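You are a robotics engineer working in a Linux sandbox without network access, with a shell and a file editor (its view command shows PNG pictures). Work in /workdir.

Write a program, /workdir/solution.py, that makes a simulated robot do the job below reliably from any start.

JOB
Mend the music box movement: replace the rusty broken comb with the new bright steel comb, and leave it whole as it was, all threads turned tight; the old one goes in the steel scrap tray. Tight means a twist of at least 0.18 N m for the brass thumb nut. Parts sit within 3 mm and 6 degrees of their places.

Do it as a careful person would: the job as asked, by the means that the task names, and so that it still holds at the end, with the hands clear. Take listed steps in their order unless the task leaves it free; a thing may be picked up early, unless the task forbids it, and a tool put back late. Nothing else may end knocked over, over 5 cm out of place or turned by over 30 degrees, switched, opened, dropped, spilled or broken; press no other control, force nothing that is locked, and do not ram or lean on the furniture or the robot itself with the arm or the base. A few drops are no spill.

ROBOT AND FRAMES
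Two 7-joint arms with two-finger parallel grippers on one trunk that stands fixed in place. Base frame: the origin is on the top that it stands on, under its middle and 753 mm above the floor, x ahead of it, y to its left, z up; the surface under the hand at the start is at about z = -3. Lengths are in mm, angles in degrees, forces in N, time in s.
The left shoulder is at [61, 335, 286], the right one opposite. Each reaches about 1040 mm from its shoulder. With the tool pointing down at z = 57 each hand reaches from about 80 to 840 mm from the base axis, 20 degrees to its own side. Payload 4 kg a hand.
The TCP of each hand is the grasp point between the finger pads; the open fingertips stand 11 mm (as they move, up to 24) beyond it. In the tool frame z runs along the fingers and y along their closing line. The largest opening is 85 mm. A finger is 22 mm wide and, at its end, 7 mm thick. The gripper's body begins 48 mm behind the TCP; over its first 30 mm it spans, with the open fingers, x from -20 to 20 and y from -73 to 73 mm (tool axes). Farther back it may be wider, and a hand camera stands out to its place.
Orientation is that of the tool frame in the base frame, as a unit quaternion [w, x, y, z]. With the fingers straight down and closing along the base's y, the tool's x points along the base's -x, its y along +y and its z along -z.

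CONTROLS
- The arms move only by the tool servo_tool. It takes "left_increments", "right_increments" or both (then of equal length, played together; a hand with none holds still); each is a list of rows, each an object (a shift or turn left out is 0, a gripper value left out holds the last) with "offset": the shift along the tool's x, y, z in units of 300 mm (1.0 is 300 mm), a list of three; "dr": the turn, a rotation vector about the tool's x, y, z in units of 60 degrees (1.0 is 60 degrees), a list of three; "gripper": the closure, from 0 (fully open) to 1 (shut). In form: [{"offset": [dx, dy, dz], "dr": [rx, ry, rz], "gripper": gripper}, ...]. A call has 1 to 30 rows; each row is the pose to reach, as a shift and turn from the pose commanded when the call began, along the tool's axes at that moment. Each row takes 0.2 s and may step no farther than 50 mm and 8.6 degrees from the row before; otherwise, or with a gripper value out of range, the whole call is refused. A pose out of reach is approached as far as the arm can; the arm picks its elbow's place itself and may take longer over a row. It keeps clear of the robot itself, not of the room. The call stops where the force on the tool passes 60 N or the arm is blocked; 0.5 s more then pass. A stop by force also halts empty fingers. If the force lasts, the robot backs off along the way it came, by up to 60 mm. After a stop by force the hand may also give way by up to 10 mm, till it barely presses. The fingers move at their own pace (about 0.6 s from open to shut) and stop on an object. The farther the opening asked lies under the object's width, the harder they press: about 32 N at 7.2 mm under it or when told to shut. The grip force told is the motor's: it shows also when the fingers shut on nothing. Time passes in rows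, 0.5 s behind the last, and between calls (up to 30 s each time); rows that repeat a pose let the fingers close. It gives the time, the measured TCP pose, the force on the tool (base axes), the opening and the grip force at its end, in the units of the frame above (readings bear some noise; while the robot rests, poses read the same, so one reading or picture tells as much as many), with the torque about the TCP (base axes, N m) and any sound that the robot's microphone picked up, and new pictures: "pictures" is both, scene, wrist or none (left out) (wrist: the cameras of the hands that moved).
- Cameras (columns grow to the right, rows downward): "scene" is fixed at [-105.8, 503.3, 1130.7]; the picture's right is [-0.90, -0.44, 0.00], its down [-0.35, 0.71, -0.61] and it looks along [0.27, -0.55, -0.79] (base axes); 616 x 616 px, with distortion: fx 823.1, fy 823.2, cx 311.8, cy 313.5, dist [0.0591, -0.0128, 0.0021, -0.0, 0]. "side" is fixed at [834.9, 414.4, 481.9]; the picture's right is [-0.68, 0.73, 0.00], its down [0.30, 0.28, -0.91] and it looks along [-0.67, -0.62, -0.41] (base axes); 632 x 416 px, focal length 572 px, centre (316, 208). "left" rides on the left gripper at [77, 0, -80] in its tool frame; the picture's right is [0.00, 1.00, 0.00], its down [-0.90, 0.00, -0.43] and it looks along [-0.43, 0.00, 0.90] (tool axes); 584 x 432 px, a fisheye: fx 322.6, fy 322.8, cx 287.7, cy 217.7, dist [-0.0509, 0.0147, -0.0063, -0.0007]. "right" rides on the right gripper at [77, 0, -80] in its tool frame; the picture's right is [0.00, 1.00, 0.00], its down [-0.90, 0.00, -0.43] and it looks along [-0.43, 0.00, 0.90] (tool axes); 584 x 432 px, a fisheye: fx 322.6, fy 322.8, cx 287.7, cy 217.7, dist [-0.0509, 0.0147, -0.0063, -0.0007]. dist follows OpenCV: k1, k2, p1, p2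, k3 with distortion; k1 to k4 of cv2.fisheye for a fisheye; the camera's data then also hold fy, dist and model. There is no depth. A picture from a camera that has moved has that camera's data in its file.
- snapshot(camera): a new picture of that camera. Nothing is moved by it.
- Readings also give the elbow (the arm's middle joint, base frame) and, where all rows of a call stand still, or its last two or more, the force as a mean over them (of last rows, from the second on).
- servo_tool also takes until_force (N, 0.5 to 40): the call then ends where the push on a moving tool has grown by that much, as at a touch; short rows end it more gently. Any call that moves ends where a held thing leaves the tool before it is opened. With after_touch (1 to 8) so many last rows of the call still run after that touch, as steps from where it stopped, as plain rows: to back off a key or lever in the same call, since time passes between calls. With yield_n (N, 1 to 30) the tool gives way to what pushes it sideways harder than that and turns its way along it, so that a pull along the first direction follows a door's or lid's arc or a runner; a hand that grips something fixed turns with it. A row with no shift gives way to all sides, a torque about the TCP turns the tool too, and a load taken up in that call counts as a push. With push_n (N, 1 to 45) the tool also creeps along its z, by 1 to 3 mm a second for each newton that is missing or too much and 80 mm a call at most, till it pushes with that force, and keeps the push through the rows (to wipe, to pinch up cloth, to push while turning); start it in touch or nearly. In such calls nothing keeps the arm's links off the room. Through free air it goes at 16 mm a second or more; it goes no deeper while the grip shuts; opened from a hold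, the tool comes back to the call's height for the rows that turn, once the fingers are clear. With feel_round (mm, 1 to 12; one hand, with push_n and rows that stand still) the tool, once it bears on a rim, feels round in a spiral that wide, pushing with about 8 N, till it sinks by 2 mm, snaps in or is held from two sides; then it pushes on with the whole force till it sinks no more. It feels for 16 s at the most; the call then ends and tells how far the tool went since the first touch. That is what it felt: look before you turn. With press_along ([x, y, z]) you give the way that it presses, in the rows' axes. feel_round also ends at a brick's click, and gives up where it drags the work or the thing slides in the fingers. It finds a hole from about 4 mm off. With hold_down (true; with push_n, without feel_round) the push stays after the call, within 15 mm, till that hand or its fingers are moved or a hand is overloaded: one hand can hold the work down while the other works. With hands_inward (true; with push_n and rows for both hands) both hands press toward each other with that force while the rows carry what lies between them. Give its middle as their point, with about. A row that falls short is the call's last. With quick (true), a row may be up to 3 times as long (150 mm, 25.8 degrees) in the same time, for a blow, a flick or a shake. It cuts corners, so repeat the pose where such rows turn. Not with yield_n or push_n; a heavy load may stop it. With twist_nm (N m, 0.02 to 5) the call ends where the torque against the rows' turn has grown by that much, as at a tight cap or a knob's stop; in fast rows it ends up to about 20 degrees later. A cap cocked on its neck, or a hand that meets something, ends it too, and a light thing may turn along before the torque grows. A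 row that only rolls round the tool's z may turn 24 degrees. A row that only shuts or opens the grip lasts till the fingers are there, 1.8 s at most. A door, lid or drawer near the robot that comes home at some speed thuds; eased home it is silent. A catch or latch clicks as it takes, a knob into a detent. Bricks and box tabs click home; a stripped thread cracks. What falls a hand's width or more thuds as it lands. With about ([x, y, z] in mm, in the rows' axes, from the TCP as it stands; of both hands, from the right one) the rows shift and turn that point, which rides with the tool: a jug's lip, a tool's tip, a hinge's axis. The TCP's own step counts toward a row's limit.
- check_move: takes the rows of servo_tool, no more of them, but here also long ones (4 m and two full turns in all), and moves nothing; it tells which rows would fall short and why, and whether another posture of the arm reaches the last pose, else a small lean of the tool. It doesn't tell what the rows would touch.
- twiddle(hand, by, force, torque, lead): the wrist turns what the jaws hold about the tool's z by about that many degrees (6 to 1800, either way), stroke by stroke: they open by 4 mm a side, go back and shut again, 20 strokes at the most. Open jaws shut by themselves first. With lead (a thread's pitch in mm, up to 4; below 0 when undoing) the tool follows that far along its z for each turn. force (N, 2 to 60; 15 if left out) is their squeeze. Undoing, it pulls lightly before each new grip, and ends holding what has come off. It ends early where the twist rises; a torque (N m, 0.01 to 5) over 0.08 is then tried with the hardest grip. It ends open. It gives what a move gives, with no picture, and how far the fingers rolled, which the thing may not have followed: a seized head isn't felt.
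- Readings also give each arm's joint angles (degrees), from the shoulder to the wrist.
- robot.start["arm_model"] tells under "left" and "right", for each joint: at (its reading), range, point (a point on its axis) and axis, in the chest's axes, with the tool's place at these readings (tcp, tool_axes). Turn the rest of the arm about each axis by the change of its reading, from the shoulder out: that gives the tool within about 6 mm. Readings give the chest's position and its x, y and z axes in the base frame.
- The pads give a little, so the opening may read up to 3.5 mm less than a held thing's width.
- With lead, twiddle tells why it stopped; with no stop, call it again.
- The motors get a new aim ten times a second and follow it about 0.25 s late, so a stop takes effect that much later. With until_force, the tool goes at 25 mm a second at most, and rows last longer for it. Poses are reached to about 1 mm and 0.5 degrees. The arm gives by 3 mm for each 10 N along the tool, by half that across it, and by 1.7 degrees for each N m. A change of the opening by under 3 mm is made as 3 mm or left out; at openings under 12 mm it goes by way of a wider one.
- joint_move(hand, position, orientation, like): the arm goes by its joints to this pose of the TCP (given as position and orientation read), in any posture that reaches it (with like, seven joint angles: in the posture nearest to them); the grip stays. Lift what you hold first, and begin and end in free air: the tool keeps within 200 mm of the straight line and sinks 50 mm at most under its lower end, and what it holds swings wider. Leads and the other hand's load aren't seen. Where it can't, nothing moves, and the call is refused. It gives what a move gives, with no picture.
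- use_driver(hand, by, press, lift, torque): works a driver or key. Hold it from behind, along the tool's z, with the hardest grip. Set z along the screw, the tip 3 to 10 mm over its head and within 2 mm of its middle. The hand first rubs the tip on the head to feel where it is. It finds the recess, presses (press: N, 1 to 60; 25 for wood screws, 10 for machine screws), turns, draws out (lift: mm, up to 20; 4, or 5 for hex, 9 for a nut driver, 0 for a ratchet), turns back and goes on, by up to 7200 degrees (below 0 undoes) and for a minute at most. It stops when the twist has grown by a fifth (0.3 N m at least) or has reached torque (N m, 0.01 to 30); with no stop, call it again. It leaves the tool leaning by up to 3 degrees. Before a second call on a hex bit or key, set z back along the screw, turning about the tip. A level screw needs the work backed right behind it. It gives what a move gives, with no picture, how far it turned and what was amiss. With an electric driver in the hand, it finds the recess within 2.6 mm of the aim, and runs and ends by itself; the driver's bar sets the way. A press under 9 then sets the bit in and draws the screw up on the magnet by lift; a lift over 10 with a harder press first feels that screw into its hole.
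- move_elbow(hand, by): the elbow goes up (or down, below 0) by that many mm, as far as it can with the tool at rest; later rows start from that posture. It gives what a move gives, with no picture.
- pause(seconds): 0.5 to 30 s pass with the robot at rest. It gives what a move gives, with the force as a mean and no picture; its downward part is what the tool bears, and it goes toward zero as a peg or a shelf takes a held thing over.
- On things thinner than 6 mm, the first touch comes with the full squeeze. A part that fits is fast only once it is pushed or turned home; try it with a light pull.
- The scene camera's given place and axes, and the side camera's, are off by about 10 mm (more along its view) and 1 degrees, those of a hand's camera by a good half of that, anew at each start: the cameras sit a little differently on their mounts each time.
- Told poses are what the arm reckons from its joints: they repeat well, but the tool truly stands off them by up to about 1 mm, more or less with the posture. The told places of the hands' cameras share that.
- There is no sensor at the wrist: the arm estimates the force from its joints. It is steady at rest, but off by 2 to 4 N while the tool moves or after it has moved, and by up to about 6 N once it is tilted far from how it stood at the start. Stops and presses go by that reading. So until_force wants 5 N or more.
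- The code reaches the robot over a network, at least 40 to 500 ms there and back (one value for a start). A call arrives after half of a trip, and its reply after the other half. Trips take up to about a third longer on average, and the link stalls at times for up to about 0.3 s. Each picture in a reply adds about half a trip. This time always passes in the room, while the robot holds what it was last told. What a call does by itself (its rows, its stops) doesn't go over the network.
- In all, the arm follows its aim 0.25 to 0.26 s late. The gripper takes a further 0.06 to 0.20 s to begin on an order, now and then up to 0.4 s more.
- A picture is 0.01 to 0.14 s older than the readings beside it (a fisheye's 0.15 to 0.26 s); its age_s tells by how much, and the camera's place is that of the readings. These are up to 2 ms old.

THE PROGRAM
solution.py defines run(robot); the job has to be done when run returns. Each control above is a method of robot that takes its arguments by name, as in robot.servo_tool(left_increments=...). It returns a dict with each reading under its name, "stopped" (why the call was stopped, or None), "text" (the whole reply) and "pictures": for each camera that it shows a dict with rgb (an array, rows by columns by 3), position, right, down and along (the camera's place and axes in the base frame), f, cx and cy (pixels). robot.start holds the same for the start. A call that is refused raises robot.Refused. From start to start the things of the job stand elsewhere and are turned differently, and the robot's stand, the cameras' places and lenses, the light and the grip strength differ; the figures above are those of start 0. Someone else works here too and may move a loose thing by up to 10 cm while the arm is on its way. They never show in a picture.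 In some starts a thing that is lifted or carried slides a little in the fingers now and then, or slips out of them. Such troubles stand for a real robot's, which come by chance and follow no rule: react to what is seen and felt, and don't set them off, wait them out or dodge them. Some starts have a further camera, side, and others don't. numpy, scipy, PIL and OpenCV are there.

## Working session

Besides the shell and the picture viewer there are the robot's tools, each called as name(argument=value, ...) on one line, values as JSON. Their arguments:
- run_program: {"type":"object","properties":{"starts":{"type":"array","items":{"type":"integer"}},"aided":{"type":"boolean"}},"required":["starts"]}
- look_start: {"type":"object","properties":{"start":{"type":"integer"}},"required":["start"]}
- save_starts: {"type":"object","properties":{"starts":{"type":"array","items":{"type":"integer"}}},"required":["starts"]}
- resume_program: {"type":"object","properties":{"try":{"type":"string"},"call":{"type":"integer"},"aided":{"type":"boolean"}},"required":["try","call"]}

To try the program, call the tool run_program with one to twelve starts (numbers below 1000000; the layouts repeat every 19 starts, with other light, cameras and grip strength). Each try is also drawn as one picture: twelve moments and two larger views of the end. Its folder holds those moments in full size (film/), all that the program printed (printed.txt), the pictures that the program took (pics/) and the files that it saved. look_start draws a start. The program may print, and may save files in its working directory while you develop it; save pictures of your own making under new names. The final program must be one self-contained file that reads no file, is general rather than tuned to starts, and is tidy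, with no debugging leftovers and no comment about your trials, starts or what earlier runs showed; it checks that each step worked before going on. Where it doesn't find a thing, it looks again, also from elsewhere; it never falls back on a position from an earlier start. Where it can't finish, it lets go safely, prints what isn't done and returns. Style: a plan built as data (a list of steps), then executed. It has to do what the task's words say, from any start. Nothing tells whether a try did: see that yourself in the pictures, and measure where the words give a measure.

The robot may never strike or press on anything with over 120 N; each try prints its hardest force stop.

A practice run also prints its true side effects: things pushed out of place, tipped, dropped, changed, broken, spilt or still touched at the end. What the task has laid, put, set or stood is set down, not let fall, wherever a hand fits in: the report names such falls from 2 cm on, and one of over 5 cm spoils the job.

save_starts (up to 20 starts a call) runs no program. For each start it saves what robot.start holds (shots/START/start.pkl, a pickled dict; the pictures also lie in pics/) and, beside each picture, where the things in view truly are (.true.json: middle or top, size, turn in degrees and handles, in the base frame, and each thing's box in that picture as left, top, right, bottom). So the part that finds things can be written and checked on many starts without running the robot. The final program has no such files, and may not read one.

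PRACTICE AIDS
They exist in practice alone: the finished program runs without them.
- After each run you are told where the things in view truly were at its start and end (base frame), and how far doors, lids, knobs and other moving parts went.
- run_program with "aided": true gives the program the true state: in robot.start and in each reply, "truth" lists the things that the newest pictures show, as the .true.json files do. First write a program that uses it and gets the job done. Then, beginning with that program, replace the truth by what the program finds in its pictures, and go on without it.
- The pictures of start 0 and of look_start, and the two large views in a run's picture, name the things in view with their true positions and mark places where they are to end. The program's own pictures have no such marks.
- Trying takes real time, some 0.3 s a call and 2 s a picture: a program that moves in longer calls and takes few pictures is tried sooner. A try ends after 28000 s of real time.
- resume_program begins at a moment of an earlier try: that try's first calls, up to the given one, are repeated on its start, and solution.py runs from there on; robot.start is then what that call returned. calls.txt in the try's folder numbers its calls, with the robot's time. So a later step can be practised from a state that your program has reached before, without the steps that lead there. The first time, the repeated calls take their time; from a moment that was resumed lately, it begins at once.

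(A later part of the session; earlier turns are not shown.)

View /workdir/v/scenes0.png

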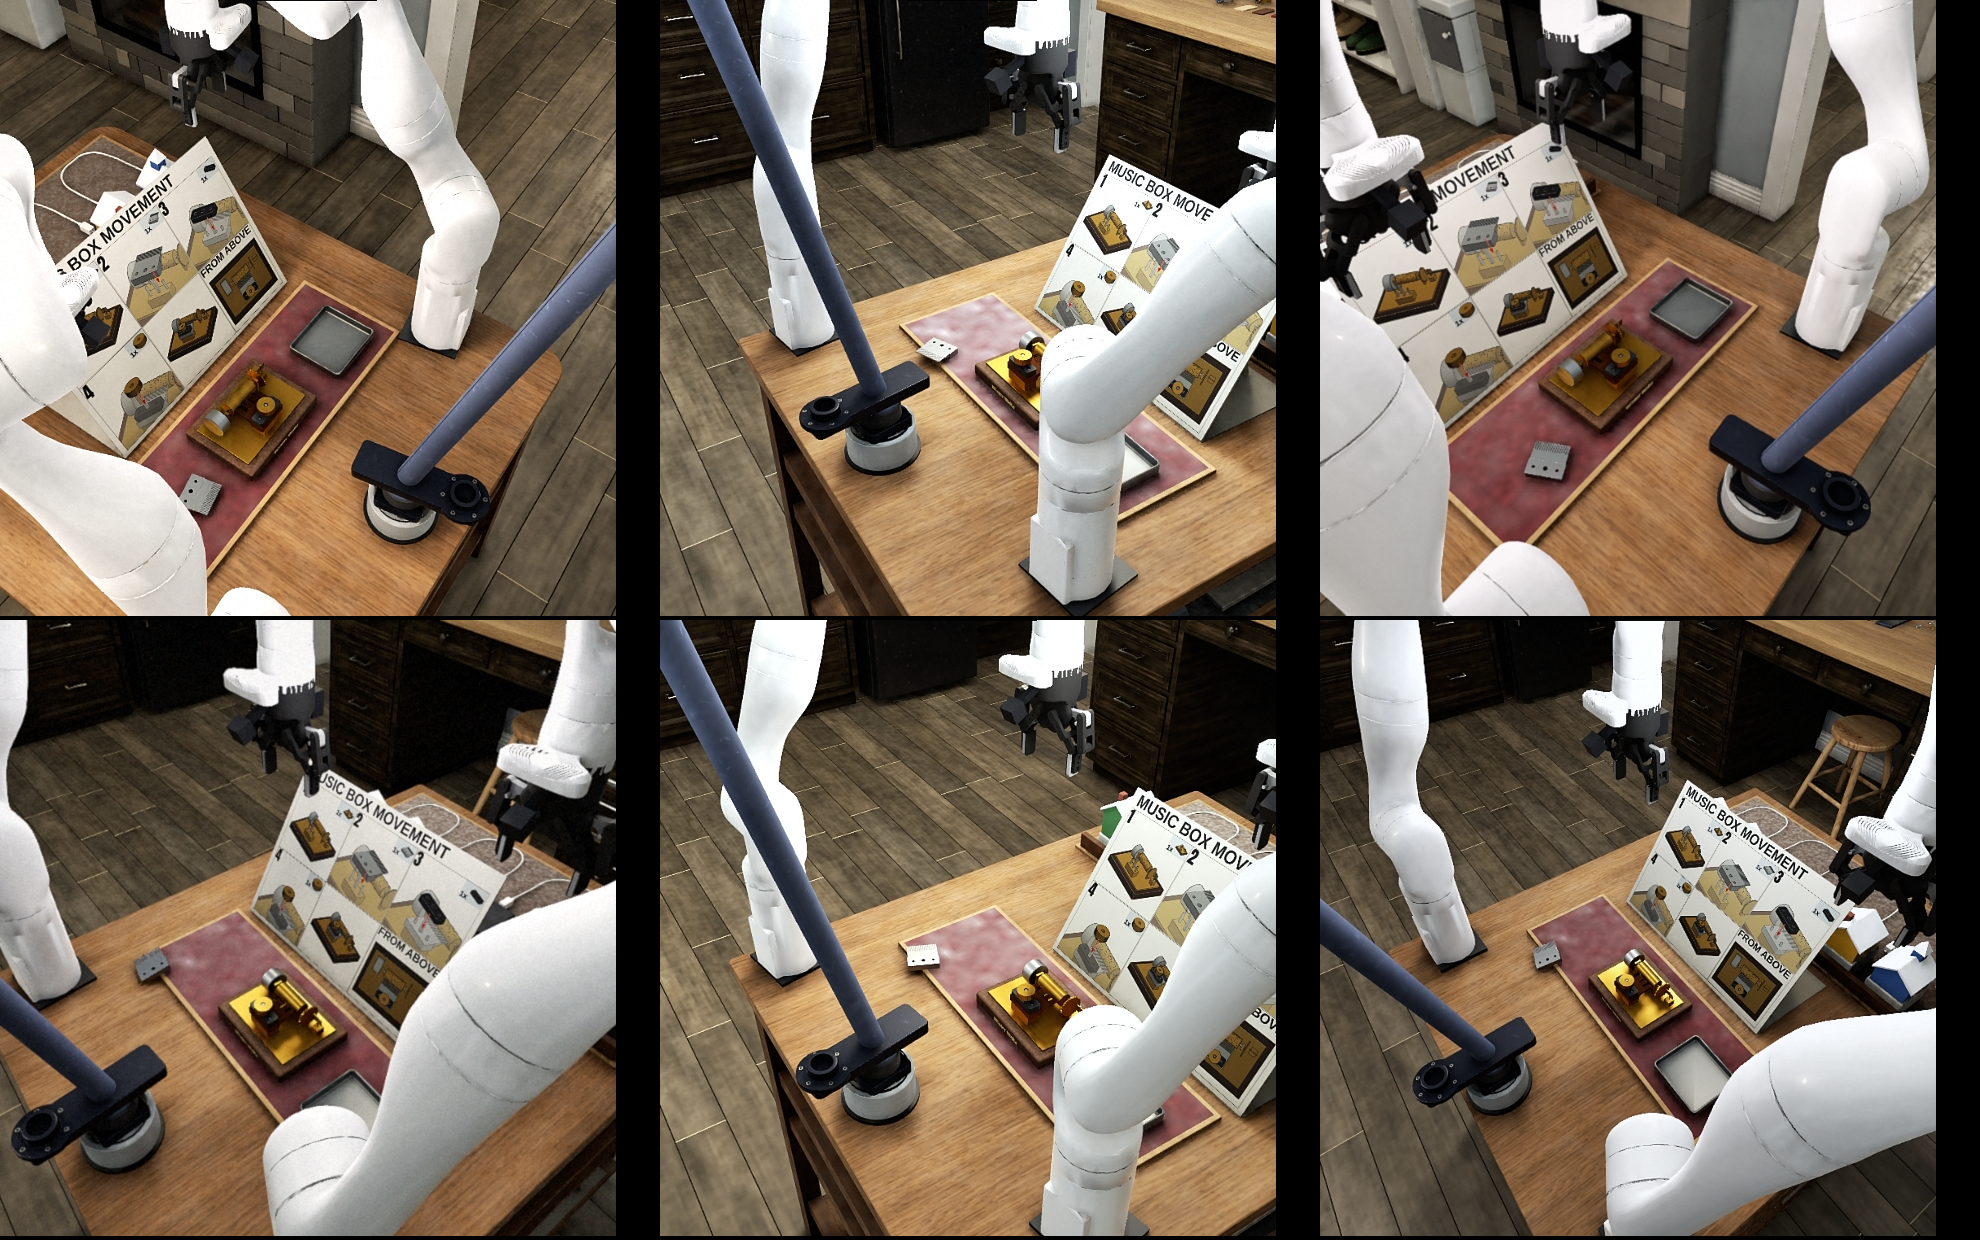

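View /workdir/v/scenes6.png

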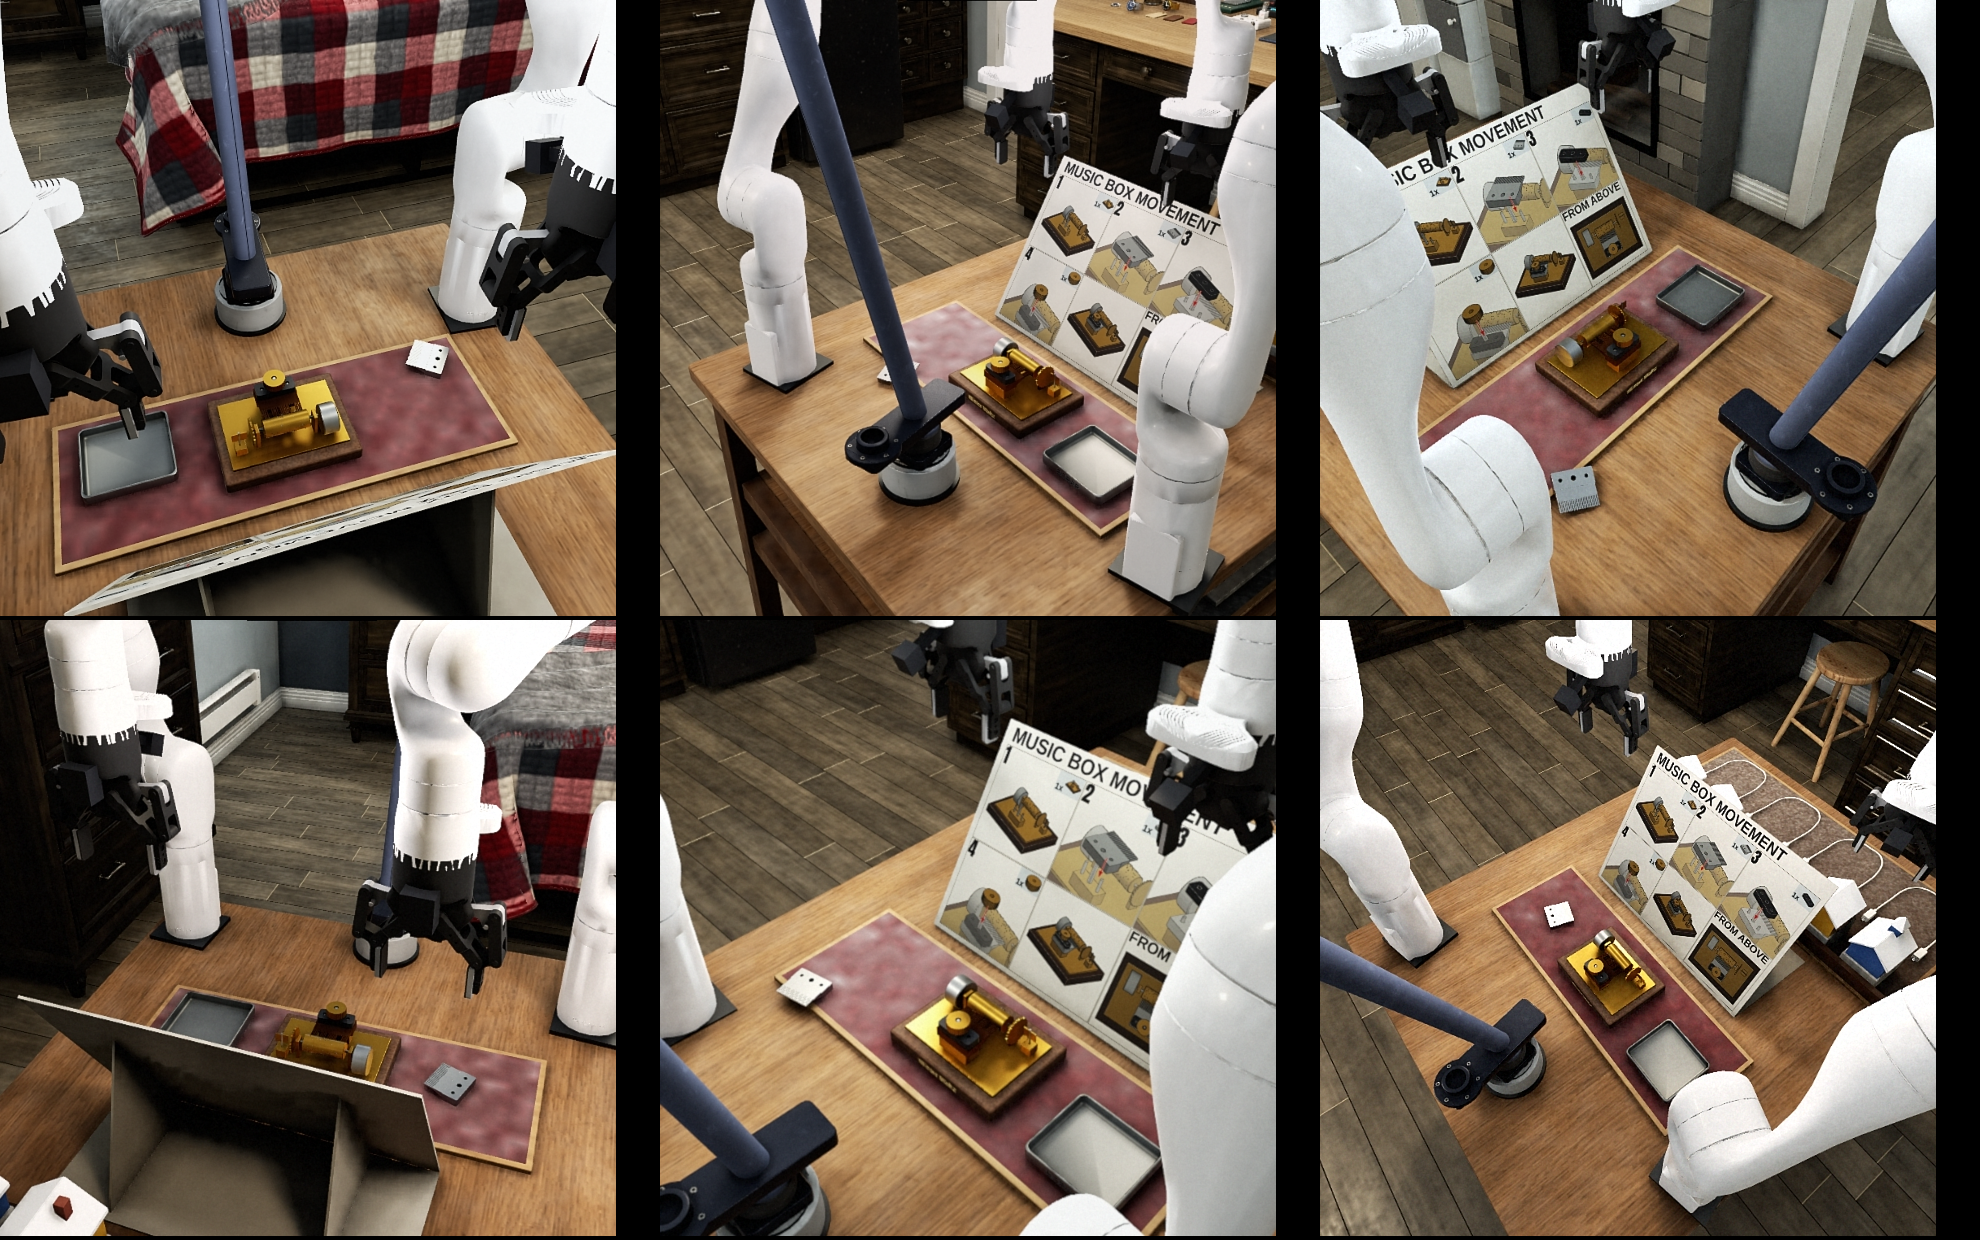

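View /workdir/v/scenes12.png

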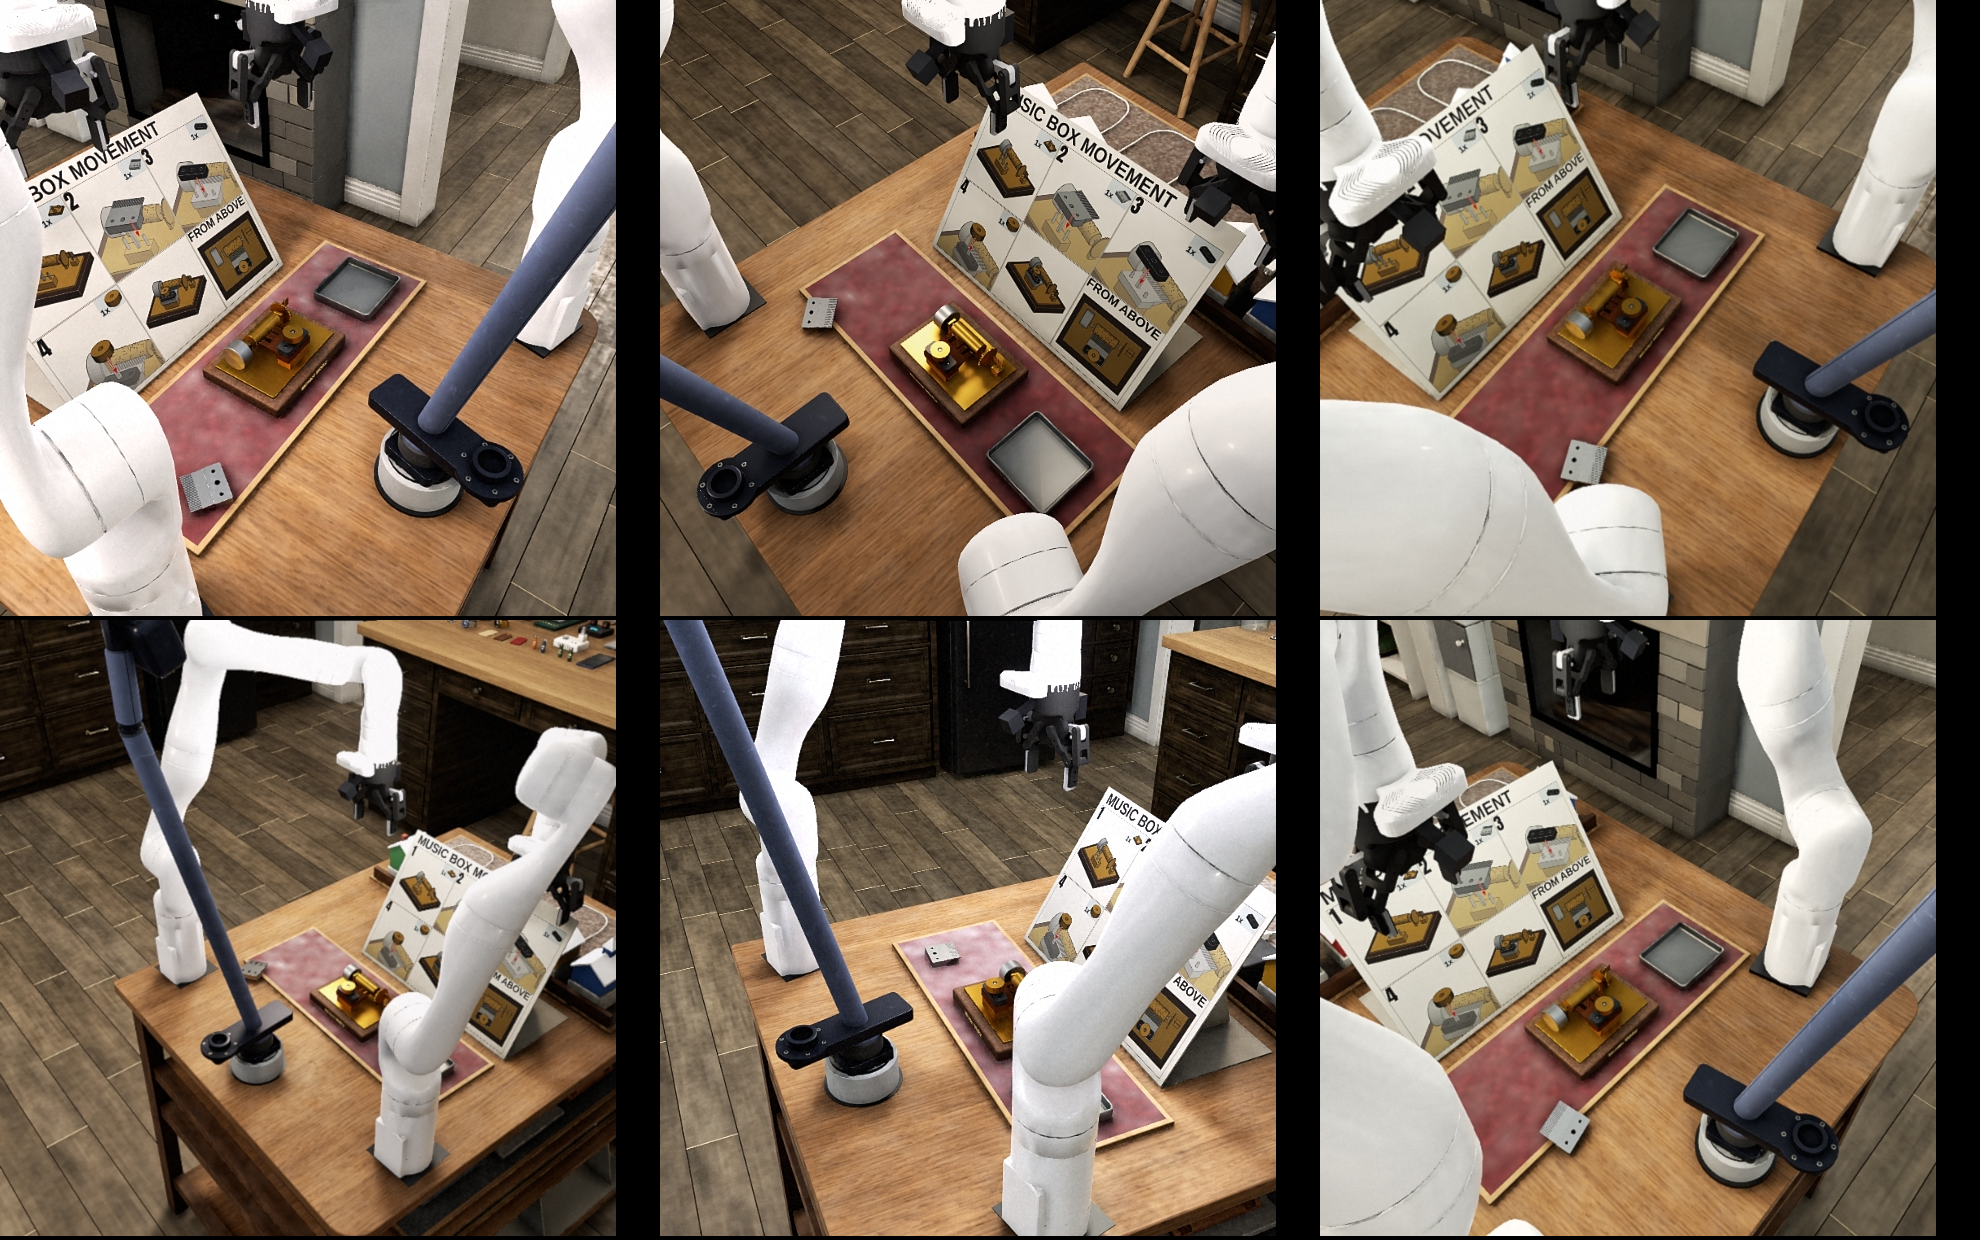

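```bash
cd /workdir && cat > base.py <<'E'
import numpy as np, cv2, json, pickle
from scipy.spatial.transform import Rotation as Rot

def quat_R(q): return Rot.from_quat([q[1],q[2],q[3],q[0]]).as_matrix()
def Rz(a): return Rot.from_euler('z',a,degrees=True).as_matrix()
def Ry(a): return Rot.from_euler('y',a,degrees=True).as_matrix()
def Rx(a): return Rot.from_euler('x',a,degrees=True).as_matrix()
DOWN=np.diag([-1.,1,-1])
def down(yaw=0,pitch=0): return Rz(yaw)@DOWN@Ry(pitch)
class Arm:
    def __init__(s,robot,side):
        s.r=robot; s.side=side; s.last=robot.start; s.n=0
    @property
    def p(s): return np.array(s.last[s.side+'_position'],float)
    @property
    def R(s): return quat_R(s.last[s.side+'_orientation'])
    def show(s,tag=''):
        l=s.last;k=s.side
        e=Rot.from_matrix(s.R@DOWN.T).as_euler('xyz',degrees=True).round(1)
        print(tag,'t',l['time_s'],l[k+'_position'],e,'F',l[k+'_contact_force'],'T',l[k+'_ft_torque'],'w',l[k+'_gripper_width'],l[k+'_grip_force'],'J',l[k+'_joint angles'],l['stopped'])
    def rows(s,rows,**kw):
        s.last=s.r.servo_tool(**{s.side+'_increments':rows},**kw); return s.last
    def go(s,p=None,R=None,w=None,step=35,hold=0,tag='go',**kw):
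        p=s.p if p is None else np.array(p,float); R=s.R if R is None else R
        d=s.R.T@(p-s.p); rv=Rot.from_matrix(s.R.T@R).as_rotvec(degrees=True)
        n=int(max(1,np.ceil(np.linalg.norm(d)/step),np.ceil(np.linalg.norm(rv)/8)))
        rows=[]
        for i in list(range(1,n+1))+[n]*hold:
            r={'offset':(d*i/n/300).tolist(),'dr':(rv*i/n/60).tolist()}
            if w is not None: r['gripper']=float(np.clip(1-w/85,0,1))
            rows.append(r)
        s.rows(rows,**kw); s.show(tag); return s.last
    def grip(s,w):
        s.rows([{'gripper':float(np.clip(1-w/85,0,1))}]); s.show('grip %g'%w)
    def snap(s,name,cam=None):
        r=s.r.snapshot(camera=cam or s.side)
        pic=r['pictures'][cam or s.side]
        pickle.dump({'pic':pic,'truth':r.get('truth'),'p':s.p,'R':s.R},open(name+'.pkl','wb'))
        cv2.imwrite(name+'.png',pic['rgb'][:,:,::-1])
        return r
def truth(r):
    t=r.get('truth') or []
    if isinstance(t,dict): t=t.get('things',t)
    return {x['name']:x for x in t}
E
cat base.py > solution.py; cat >> solution.py <<'E'
def run(robot):
    print(robot.start.get('truth'))
    T=truth(robot.start)
    L=Arm(robot,'left')
    nut=np.array(T['brass thumb nut']['centre']); yaw=T['music box movement']['yaw']+90
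    L.go([330,120,max(300,L.p[2])])
    L.go([260,100,260],down(0)); L.snap('a0')
    L.go([260,100,260],down(0,25)); L.snap('a1')
    L.go([260,100,260],down(0,-25)); L.snap('a2')
    L.go([260,-60,220],down(0,-25)); L.snap('a3')
    L.go(nut+[0,0,100],down(yaw)); L.snap('b0')
    L.go(nut+[0,0,45],down(yaw)); r=L.snap('b1'); print(r['text']); print(L.last['text']); L.snap('b1s','side')
    L.go(nut+[0,0,45],down(yaw+60)); L.snap('b2')
    L.go(nut+[0,0,45],down(yaw+90)); L.snap('b3'); L.snap('b3s','side')
    L.go(nut+[0,0,45],down(yaw)); 
    L.go(nut+[0,0,45],down(yaw-90)); L.snap('b4')
    L.go(nut+[0,0,45],down(yaw-170)); L.snap('b5'); L.snap('b5s','side')
    L.go(nut+[0,0,100],down(yaw)); 
    c=np.array(T['bright steel comb']['centre'])
    L.go(c+[0,0,150],down(0)); L.snap('c0')
    L.go(c+[0,20,50],down(0)); L.snap('c1')
    L.go(c+[0,20,50],down(-90)); L.snap('c2')
    L.go(c+[0,20,150],down(0))
E
```

```text
(no output)
```

run_program(starts=[0], aided=true)

```text
start 0: the program ran to its end; ended at 40 s after 33 calls; force stops 0; side effects: none; picture: runs/002_start0/film.png
truly, at the start (base frame, mm): music box movement middle [262.0, -36.0, 42.0], turned -100.0 degrees; bright steel comb middle [273.0, 111.0, 10.0], turned 93.0 degrees; black clamp bar middle [233.0, -30.0, 60.0], turned -100.0 degrees; brass thumb nut middle [233.0, -30.0, 72.0], turned -100.0 degrees; rusty broken comb middle [246.0, -33.0, 50.0], turned -100.0 degrees; steel scrap tray top [209.0, -219.0, 9.0], turned -100.0 degrees; blue model chapel middle [607.0, -377.0, 79.0], turned 80.0 degrees; yellow model bakery middle [626.0, -265.0, 67.0], turned 80.0 degrees; music box movement leaflet middle [468.0, -122.0, 130.0], turned -100.0 degrees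; red model lodge middle [683.0, 54.0, 69.0], turned 80.0 degrees; green model mill middle [703.0, 165.0, 72.0], turned 80.0 degrees; red project board middle [262.0, -36.0, 1.0], turned -100.0 degrees; white plug middle [695.0, -439.0, 12.0], turned 80.0 degrees; white plug middle [716.0, -324.0, 12.0], turned 80.0 degrees; black light hub middle [655.0, -106.0, 31.0], turned 80.0 degrees; white plug middle [726.0, -266.0, 12.0], turned 80.0 degrees
truly, at the end (base frame, mm): music box movement middle [262.0, -36.0, 42.0], turned -100.0 degrees; bright steel comb middle [273.0, 111.0, 10.0], turned 93.0 degrees; black clamp bar middle [233.0, -30.0, 60.0], turned -100.0 degrees; brass thumb nut middle [233.0, -30.0, 72.0], turned -100.0 degrees; rusty broken comb middle [246.0, -33.0, 50.0], turned -100.0 degrees; steel scrap tray top [209.0, -219.0, 9.0], turned -100.0 degrees; red project board middle [262.0, -36.0, 1.0], turned -100.0 degrees; blue model chapel middle [607.0, -377.0, 79.0], turned 80.0 degrees; yellow model bakery middle [626.0, -265.0, 67.0], turned 80.0 degrees; music box movement leaflet middle [468.0, -122.0, 130.0], turned -100.0 degrees; white plug middle [695.0, -439.0, 12.0], turned 80.0 degrees; white plug middle [716.0, -324.0, 12.0], turned 80.0 degrees; white plug middle [726.0, -266.0, 12.0], turned 80.0 degrees; steel scrap tray middle [209.0, -219.0, 14.0], turned -100.0 degrees; black light hub middle [655.0, -106.0, 31.0], turned 80.0 degrees; white lead middle [805.0, -399.0, 8.0]
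8.0] [  0.1   0.2 -10.2] F [-1.4, -1.4, 0.0] T [-0.03, -0.3, 0.1] w 85.2 0.0 J [26.7, 40.3, -56.6, 109.7, 41.7, 53.7, 86.4] None
taken
time_s: 12.1
left_position: [234.5, -29.5, 118.0]
left_orientation: [-0.002, 0.089, 0.996, 0.001]
left_contact_force: [-1.4, -1.4, 0.0]
left_ft_torque: [-0.03, -0.3, 0.1]
left_gripper_width: 85.2
left_grip_force: 0.0
left_joint angles: [26.7, 40.3, -56.6, 109.7, 41.7, 53.7, 86.4]
left_elbow: [303.0, 216.9, 609.9]
right_position: [498.5, -368.0, 304.9]
right_orientation: [0.001, 0.0, 1.0, -0.001]
right_contact_force: [0.3, 0.6, 0.1]
right_ft_torque: [-0.11, 0.03, -0.03]
right_gripper_width: 85.2
right_grip_force: 0.0
right_joint angles: [36.4, 27.0, 64.7, 86.0, -24.4, 82.4, -150.8]
right_elbow: [223.1, -221.0, 658.0]
left joints allow a turn about the tool's z of: [110.0, -350.0]
chest position: [0.0, 0.1, 285.8]
chest axes: [[1.0, 0.0, 0.0], [0.0, 1.0, 0.0], [0.0, 0.0, 1.0]]
go t 15.4 [231.6, -30.1, 115.3] [ 0.2  0.2 50. ] F [-0.3, -1.2, 0.1] T [-0.04, -0.02, 0.0] w 85.2 0.1 J [36.2, 33.6, -40.3, 110.5, 29.1, 46.5, 37.7] None
go t 17.1 [232.9, -30.3, 116.8] [-0.3  0.1 80.1] F [0.7, -0.7, 0.2] T [-0.12, 0.1, 0.09] w 85.2 0.0 J [41.7, 30.9, -31.8, 110.7, 23.0, 44.5, 13.4] None
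go t 20.5 [233.2, -29.6, 117.3] [ -0.1   0.1 -10. ] F [-0.6, -2.6, 0.6] T [0.12, -0.15, 0.1] w 85.2 0.1 J [26.7, 40.4, -57.0, 110.1, 42.3, 53.5, 85.4] None
go t 23.5 [233.2, -29.9, 117.5] [ 1.000e-01  1.000e-01 -1.002e+02] F [-0.6, -1.0, -0.4] T [0.05, -0.05, 0.12] w 85.2 0.1 J [20.1, 53.4, -76.3, 109.8, 57.5, 67.7, 161.4] None
go t 25.8 [232.4, -29.8, 116.5] [  -0.2    0.2 -134.2] F [0.3, -1.3, -1.0] T [0.07, 0.17, -0.03] w 85.2 0.0 J [27.2, 92.0, -118.3, 110.0, 81.5, 117.3, 175.4] None
go t 30.0 [232.7, -29.5, 172.6] [  0.1  -0.3 -10.1] F [-1.6, -2.1, 0.0] T [-0.01, -0.2, -0.07] w 85.2 0.0 J [18.4, 62.0, -95.9, 105.7, 61.7, 88.0, 65.1] None
go t 31.6 [272.7, 110.9, 159.3] [-0.6  0.2 -0.1] F [-1.2, -3.8, -0.2] T [0.37, -0.11, -0.28] w 85.2 0.0 J [-7.2, 62.3, -104.0, 123.0, 59.6, 85.1, 61.9] None
go t 33.8 [273.7, 131.6, 60.1] [0.3 0.2 0. ] F [0.1, -0.2, 2.0] T [-0.15, -0.08, 0.08] w 85.2 0.0 J [-5.9, 71.9, -91.7, 132.1, 75.0, 79.3, 54.9] None
go t 37.0 [273.0, 130.5, 60.5] [ -0.1   0.1 -89.7] F [0.1, -1.7, -0.3] T [-0.05, -0.11, 0.08] w 85.2 0.0 J [-4.1, 81.3, -100.1, 132.3, 76.7, 91.6, 140.6] None
go t 40.2 [272.4, 131.4, 160.1] [-0.1 -0.5 -0.3] F [-0.2, -2.5, 0.0] T [0.38, 0.09, -0.04] w 85.2 0.0 J [-11.7, 57.2, -101.8, 125.4, 57.2, 80.1, 66.1] None
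```

```bash
cd /workdir && ls runs/002_start0 runs/002_start0/*/ | head -90; head -c 2500 runs/002_start0/printed.txt | tail -c 300; grep -n "^go" runs/002_start0/printed.txt | head -8; cat > mont.py <<'E'
import sys,cv2,numpy as np
def mont(files,out,cols=3,scale=1,crop=None,label=True):
    ims=[]
    for f in files:
        im=cv2.imread(f) if isinstance(f,str) else f
        if crop: im=im[crop[1]:crop[3],crop[0]:crop[2]]
        im=cv2.resize(im,None,fx=scale,fy=scale,interpolation=cv2.INTER_CUBIC if scale>1 else cv2.INTER_AREA)
        if label and isinstance(f,str): cv2.putText(im,'/'.join(f.split('/')[-3:])[-32:],(3,14),0,0.45,(0,255,255),1)
        ims.append(im)
    h=max(i.shape[0] for i in ims);w=max(i.shape[1] for i in ims)
    rows=(len(ims)+cols-1)//cols
    M=np.zeros((rows*h,cols*w,3),np.uint8)
    for k,i in enumerate(ims): M[k//cols*h:k//cols*h+i.shape[0],k%cols*w:k%cols*w+i.shape[1]]=i
    cv2.imwrite(out,M)
if __name__=='__main__':
    mont(sys.argv[4:],sys.argv[1],int(sys.argv[2]),float(sys.argv[3]))
E
```

```text
runs/002_start0:
a0.pkl
a0.png
a1.pkl
a1.png
a2.pkl
a2.png
a3.pkl
a3.png
b0.pkl
b0.png
b1.pkl
b1.png
b1s.pkl
b1s.png
b2.pkl
b2.png
b3.pkl
b3.png
b3s.pkl
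b3s.png
b4.pkl
b4.png
b5.pkl
b5.png
b5s.pkl
b5s.png
c0.pkl
c0.png
c1.pkl
c1.png
c2.pkl
c2.png
calls.txt
film
film.png
pics
printed.txt
solution.py

runs/002_start0/film/:
00_0s.png
01_6s.png
02_6s.png
03_12s.png
04_17s.png
05_17s.png
06_24s.png
07_24s.png
08_30s.png
09_37s.png
10_37s.png
11_40s.png

runs/002_start0/pics/:
000_left.json
000_left.png
000_right.json
000_right.png
000_scene.json
000_scene.png
000_side.json
000_side.png
003_left.json
003_left.png
005_left.json
005_left.png
008_left.json
008_left.png
010_left.json
010_left.png
012_left.json
012_left.png
015_left.json
015_left.png
016_side.json
016_side.png
018_left.json
018_left.png
020_left.json
020_left.png
022_side.json
022_side.png
026_left.json
026_left.png
028_left.json
028_left.png
029_side.json
029_side.png
033_left.json
w': 80.0, 'tilt': 90, 'foot_top_z': [5.0, 19.0]}]
go t 1.4 [329.7, 120.4, 300.2] [ 0.  -0.3  0. ] F [0.7, -0.8, 0.1] T [-0.16, 0.02, -0.08] w 85.2 0.0 J [4.1, 8.1, -38.3, 101.0, 5.5, 72.4, 136.2] None
go t 2.6 [259.8, 99.9, 260.2] [ 0.1  0.  -0.1] F [0.5, -2.0, -0.4] T [0.26, 0.19, 0.12] w 85.2 0.0 2:go t 1.4 [329.7, 120.4, 300.2] [ 0.  -0.3  0. ] F [0.7, -0.8, 0.1] T [-0.16, 0.02, -0.08] w 85.2 0.0 J [4.1, 8.1, -38.3, 101.0, 5.5, 72.4, 136.2] None
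3:go t 2.6 [259.8, 99.9, 260.2] [ 0.1  0.  -0.1] F [0.5, -2.0, -0.4] T [0.26, 0.19, 0.12] w 85.2 0.0 J [9.7, 5.4, -42.1, 111.7, 4.0, 64.5, 126.7] None
4:go t 4.2 [260.7, 99.9, 260.3] [-0.4 25.2 -0.2] F [-2.5, -1.2, 0.0] T [-0.1, -0.4, -0.15] w 85.2 0.0 J [5.2, 22.3, -40.0, 99.5, -3.8, 81.1, 136.0] None
5:go t 6.5 [259.3, 100.0, 259.9] [  0.3 -25.    0. ] F [1.7, -2.4, -0.7] T [0.16, 0.16, 0.2] w 85.2 0.0 J [17.2, -3.9, -51.7, 124.0, 25.9, 52.4, 96.0] None
6:go t 8.5 [259.6, -60.7, 219.4] [  0.  -24.8   0. ] F [-0.1, -1.5, 0.8] T [0.1, 0.09, 0.09] w 85.2 0.0 J [44.2, 28.1, -50.5, 104.6, 51.0, 68.0, 63.7] None
7:go t 10.1 [232.9, -29.5, 172.6] [-0.1 -0.4 -9.9] F [0.3, -1.6, -0.6] T [0.03, 0.19, 0.11] w 85.2 0.1 J [23.5, 35.4, -61.8, 106.0, 36.1, 60.7, 90.2] None
8:go t 12.1 [234.5, -29.5, 118.0] [  0.1   0.2 -10.2] F [-1.4, -1.4, 0.0] T [-0.03, -0.3, 0.1] w 85.2 0.0 J [26.7, 40.3, -56.6, 109.7, 41.7, 53.7, 86.4] None
30:go t 15.4 [231.6, -30.1, 115.3] [ 0.2  0.2 50. ] F [-0.3, -1.2, 0.1] T [-0.04, -0.02, 0.0] w 85.2 0.1 J [36.2, 33.6, -40.3, 110.5, 29.1, 46.5, 37.7] None
```

```bash
cd /workdir && R=runs/002_start0; python3 mont.py v/m.png 3 1 $R/{a0,a1,a2,a3,b0,b1,b2,b3,b4}.png; python3 mont.py v/m2.png 3 1 $R/{b1s,b3s,b5s,c0,c1,c2}.png
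```

```text
(no output)
```

View /workdir/v/m.png

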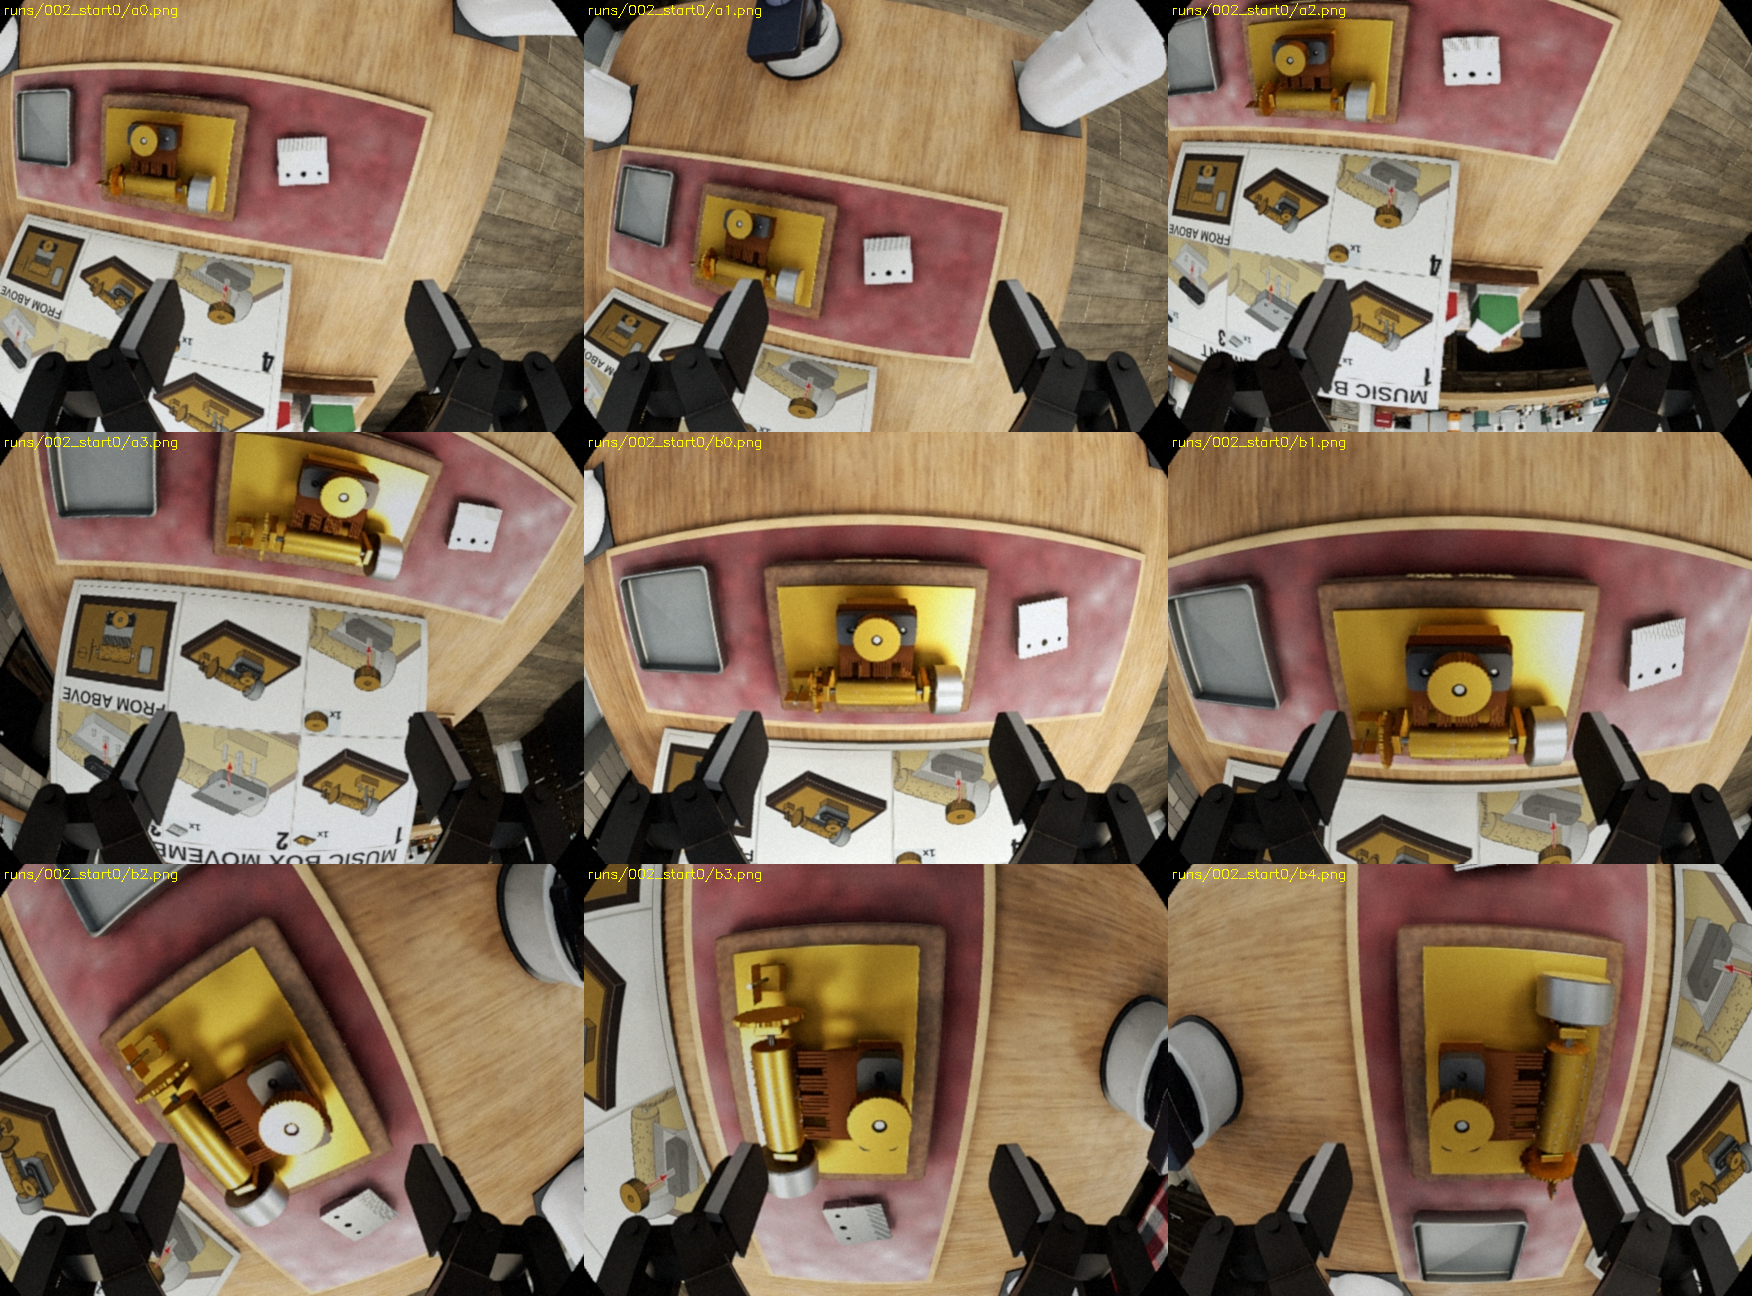

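View /workdir/v/m2.png

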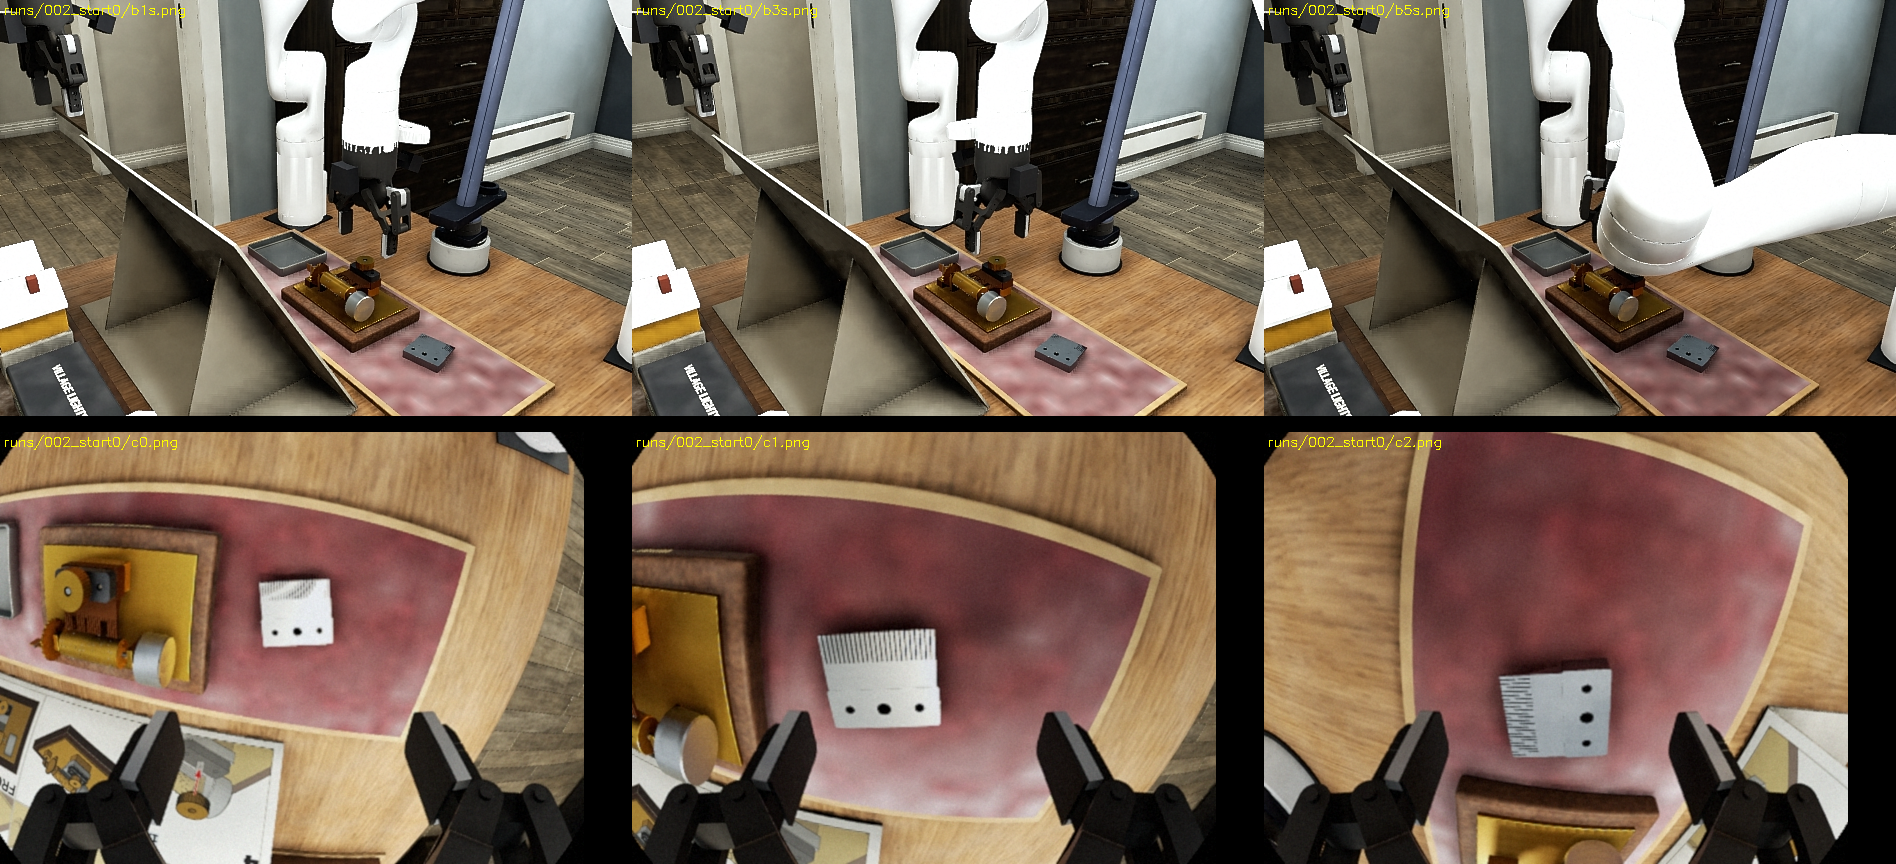

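```bash
cd /workdir && python3 -c "
from mont import *
R='runs/002_start0/'
im=lambda n,x,y:cv2.imread(R+n+'.png')[y-100:y+100,x-100:x+100]
mont([im('b1',292,260),im('b2',260,250),im('b3',260,230),im('c1',250,245),im('c2',292,280),im('a3',230,330)],'v/m.png',3,3)
"
```

```text
(no output)
```

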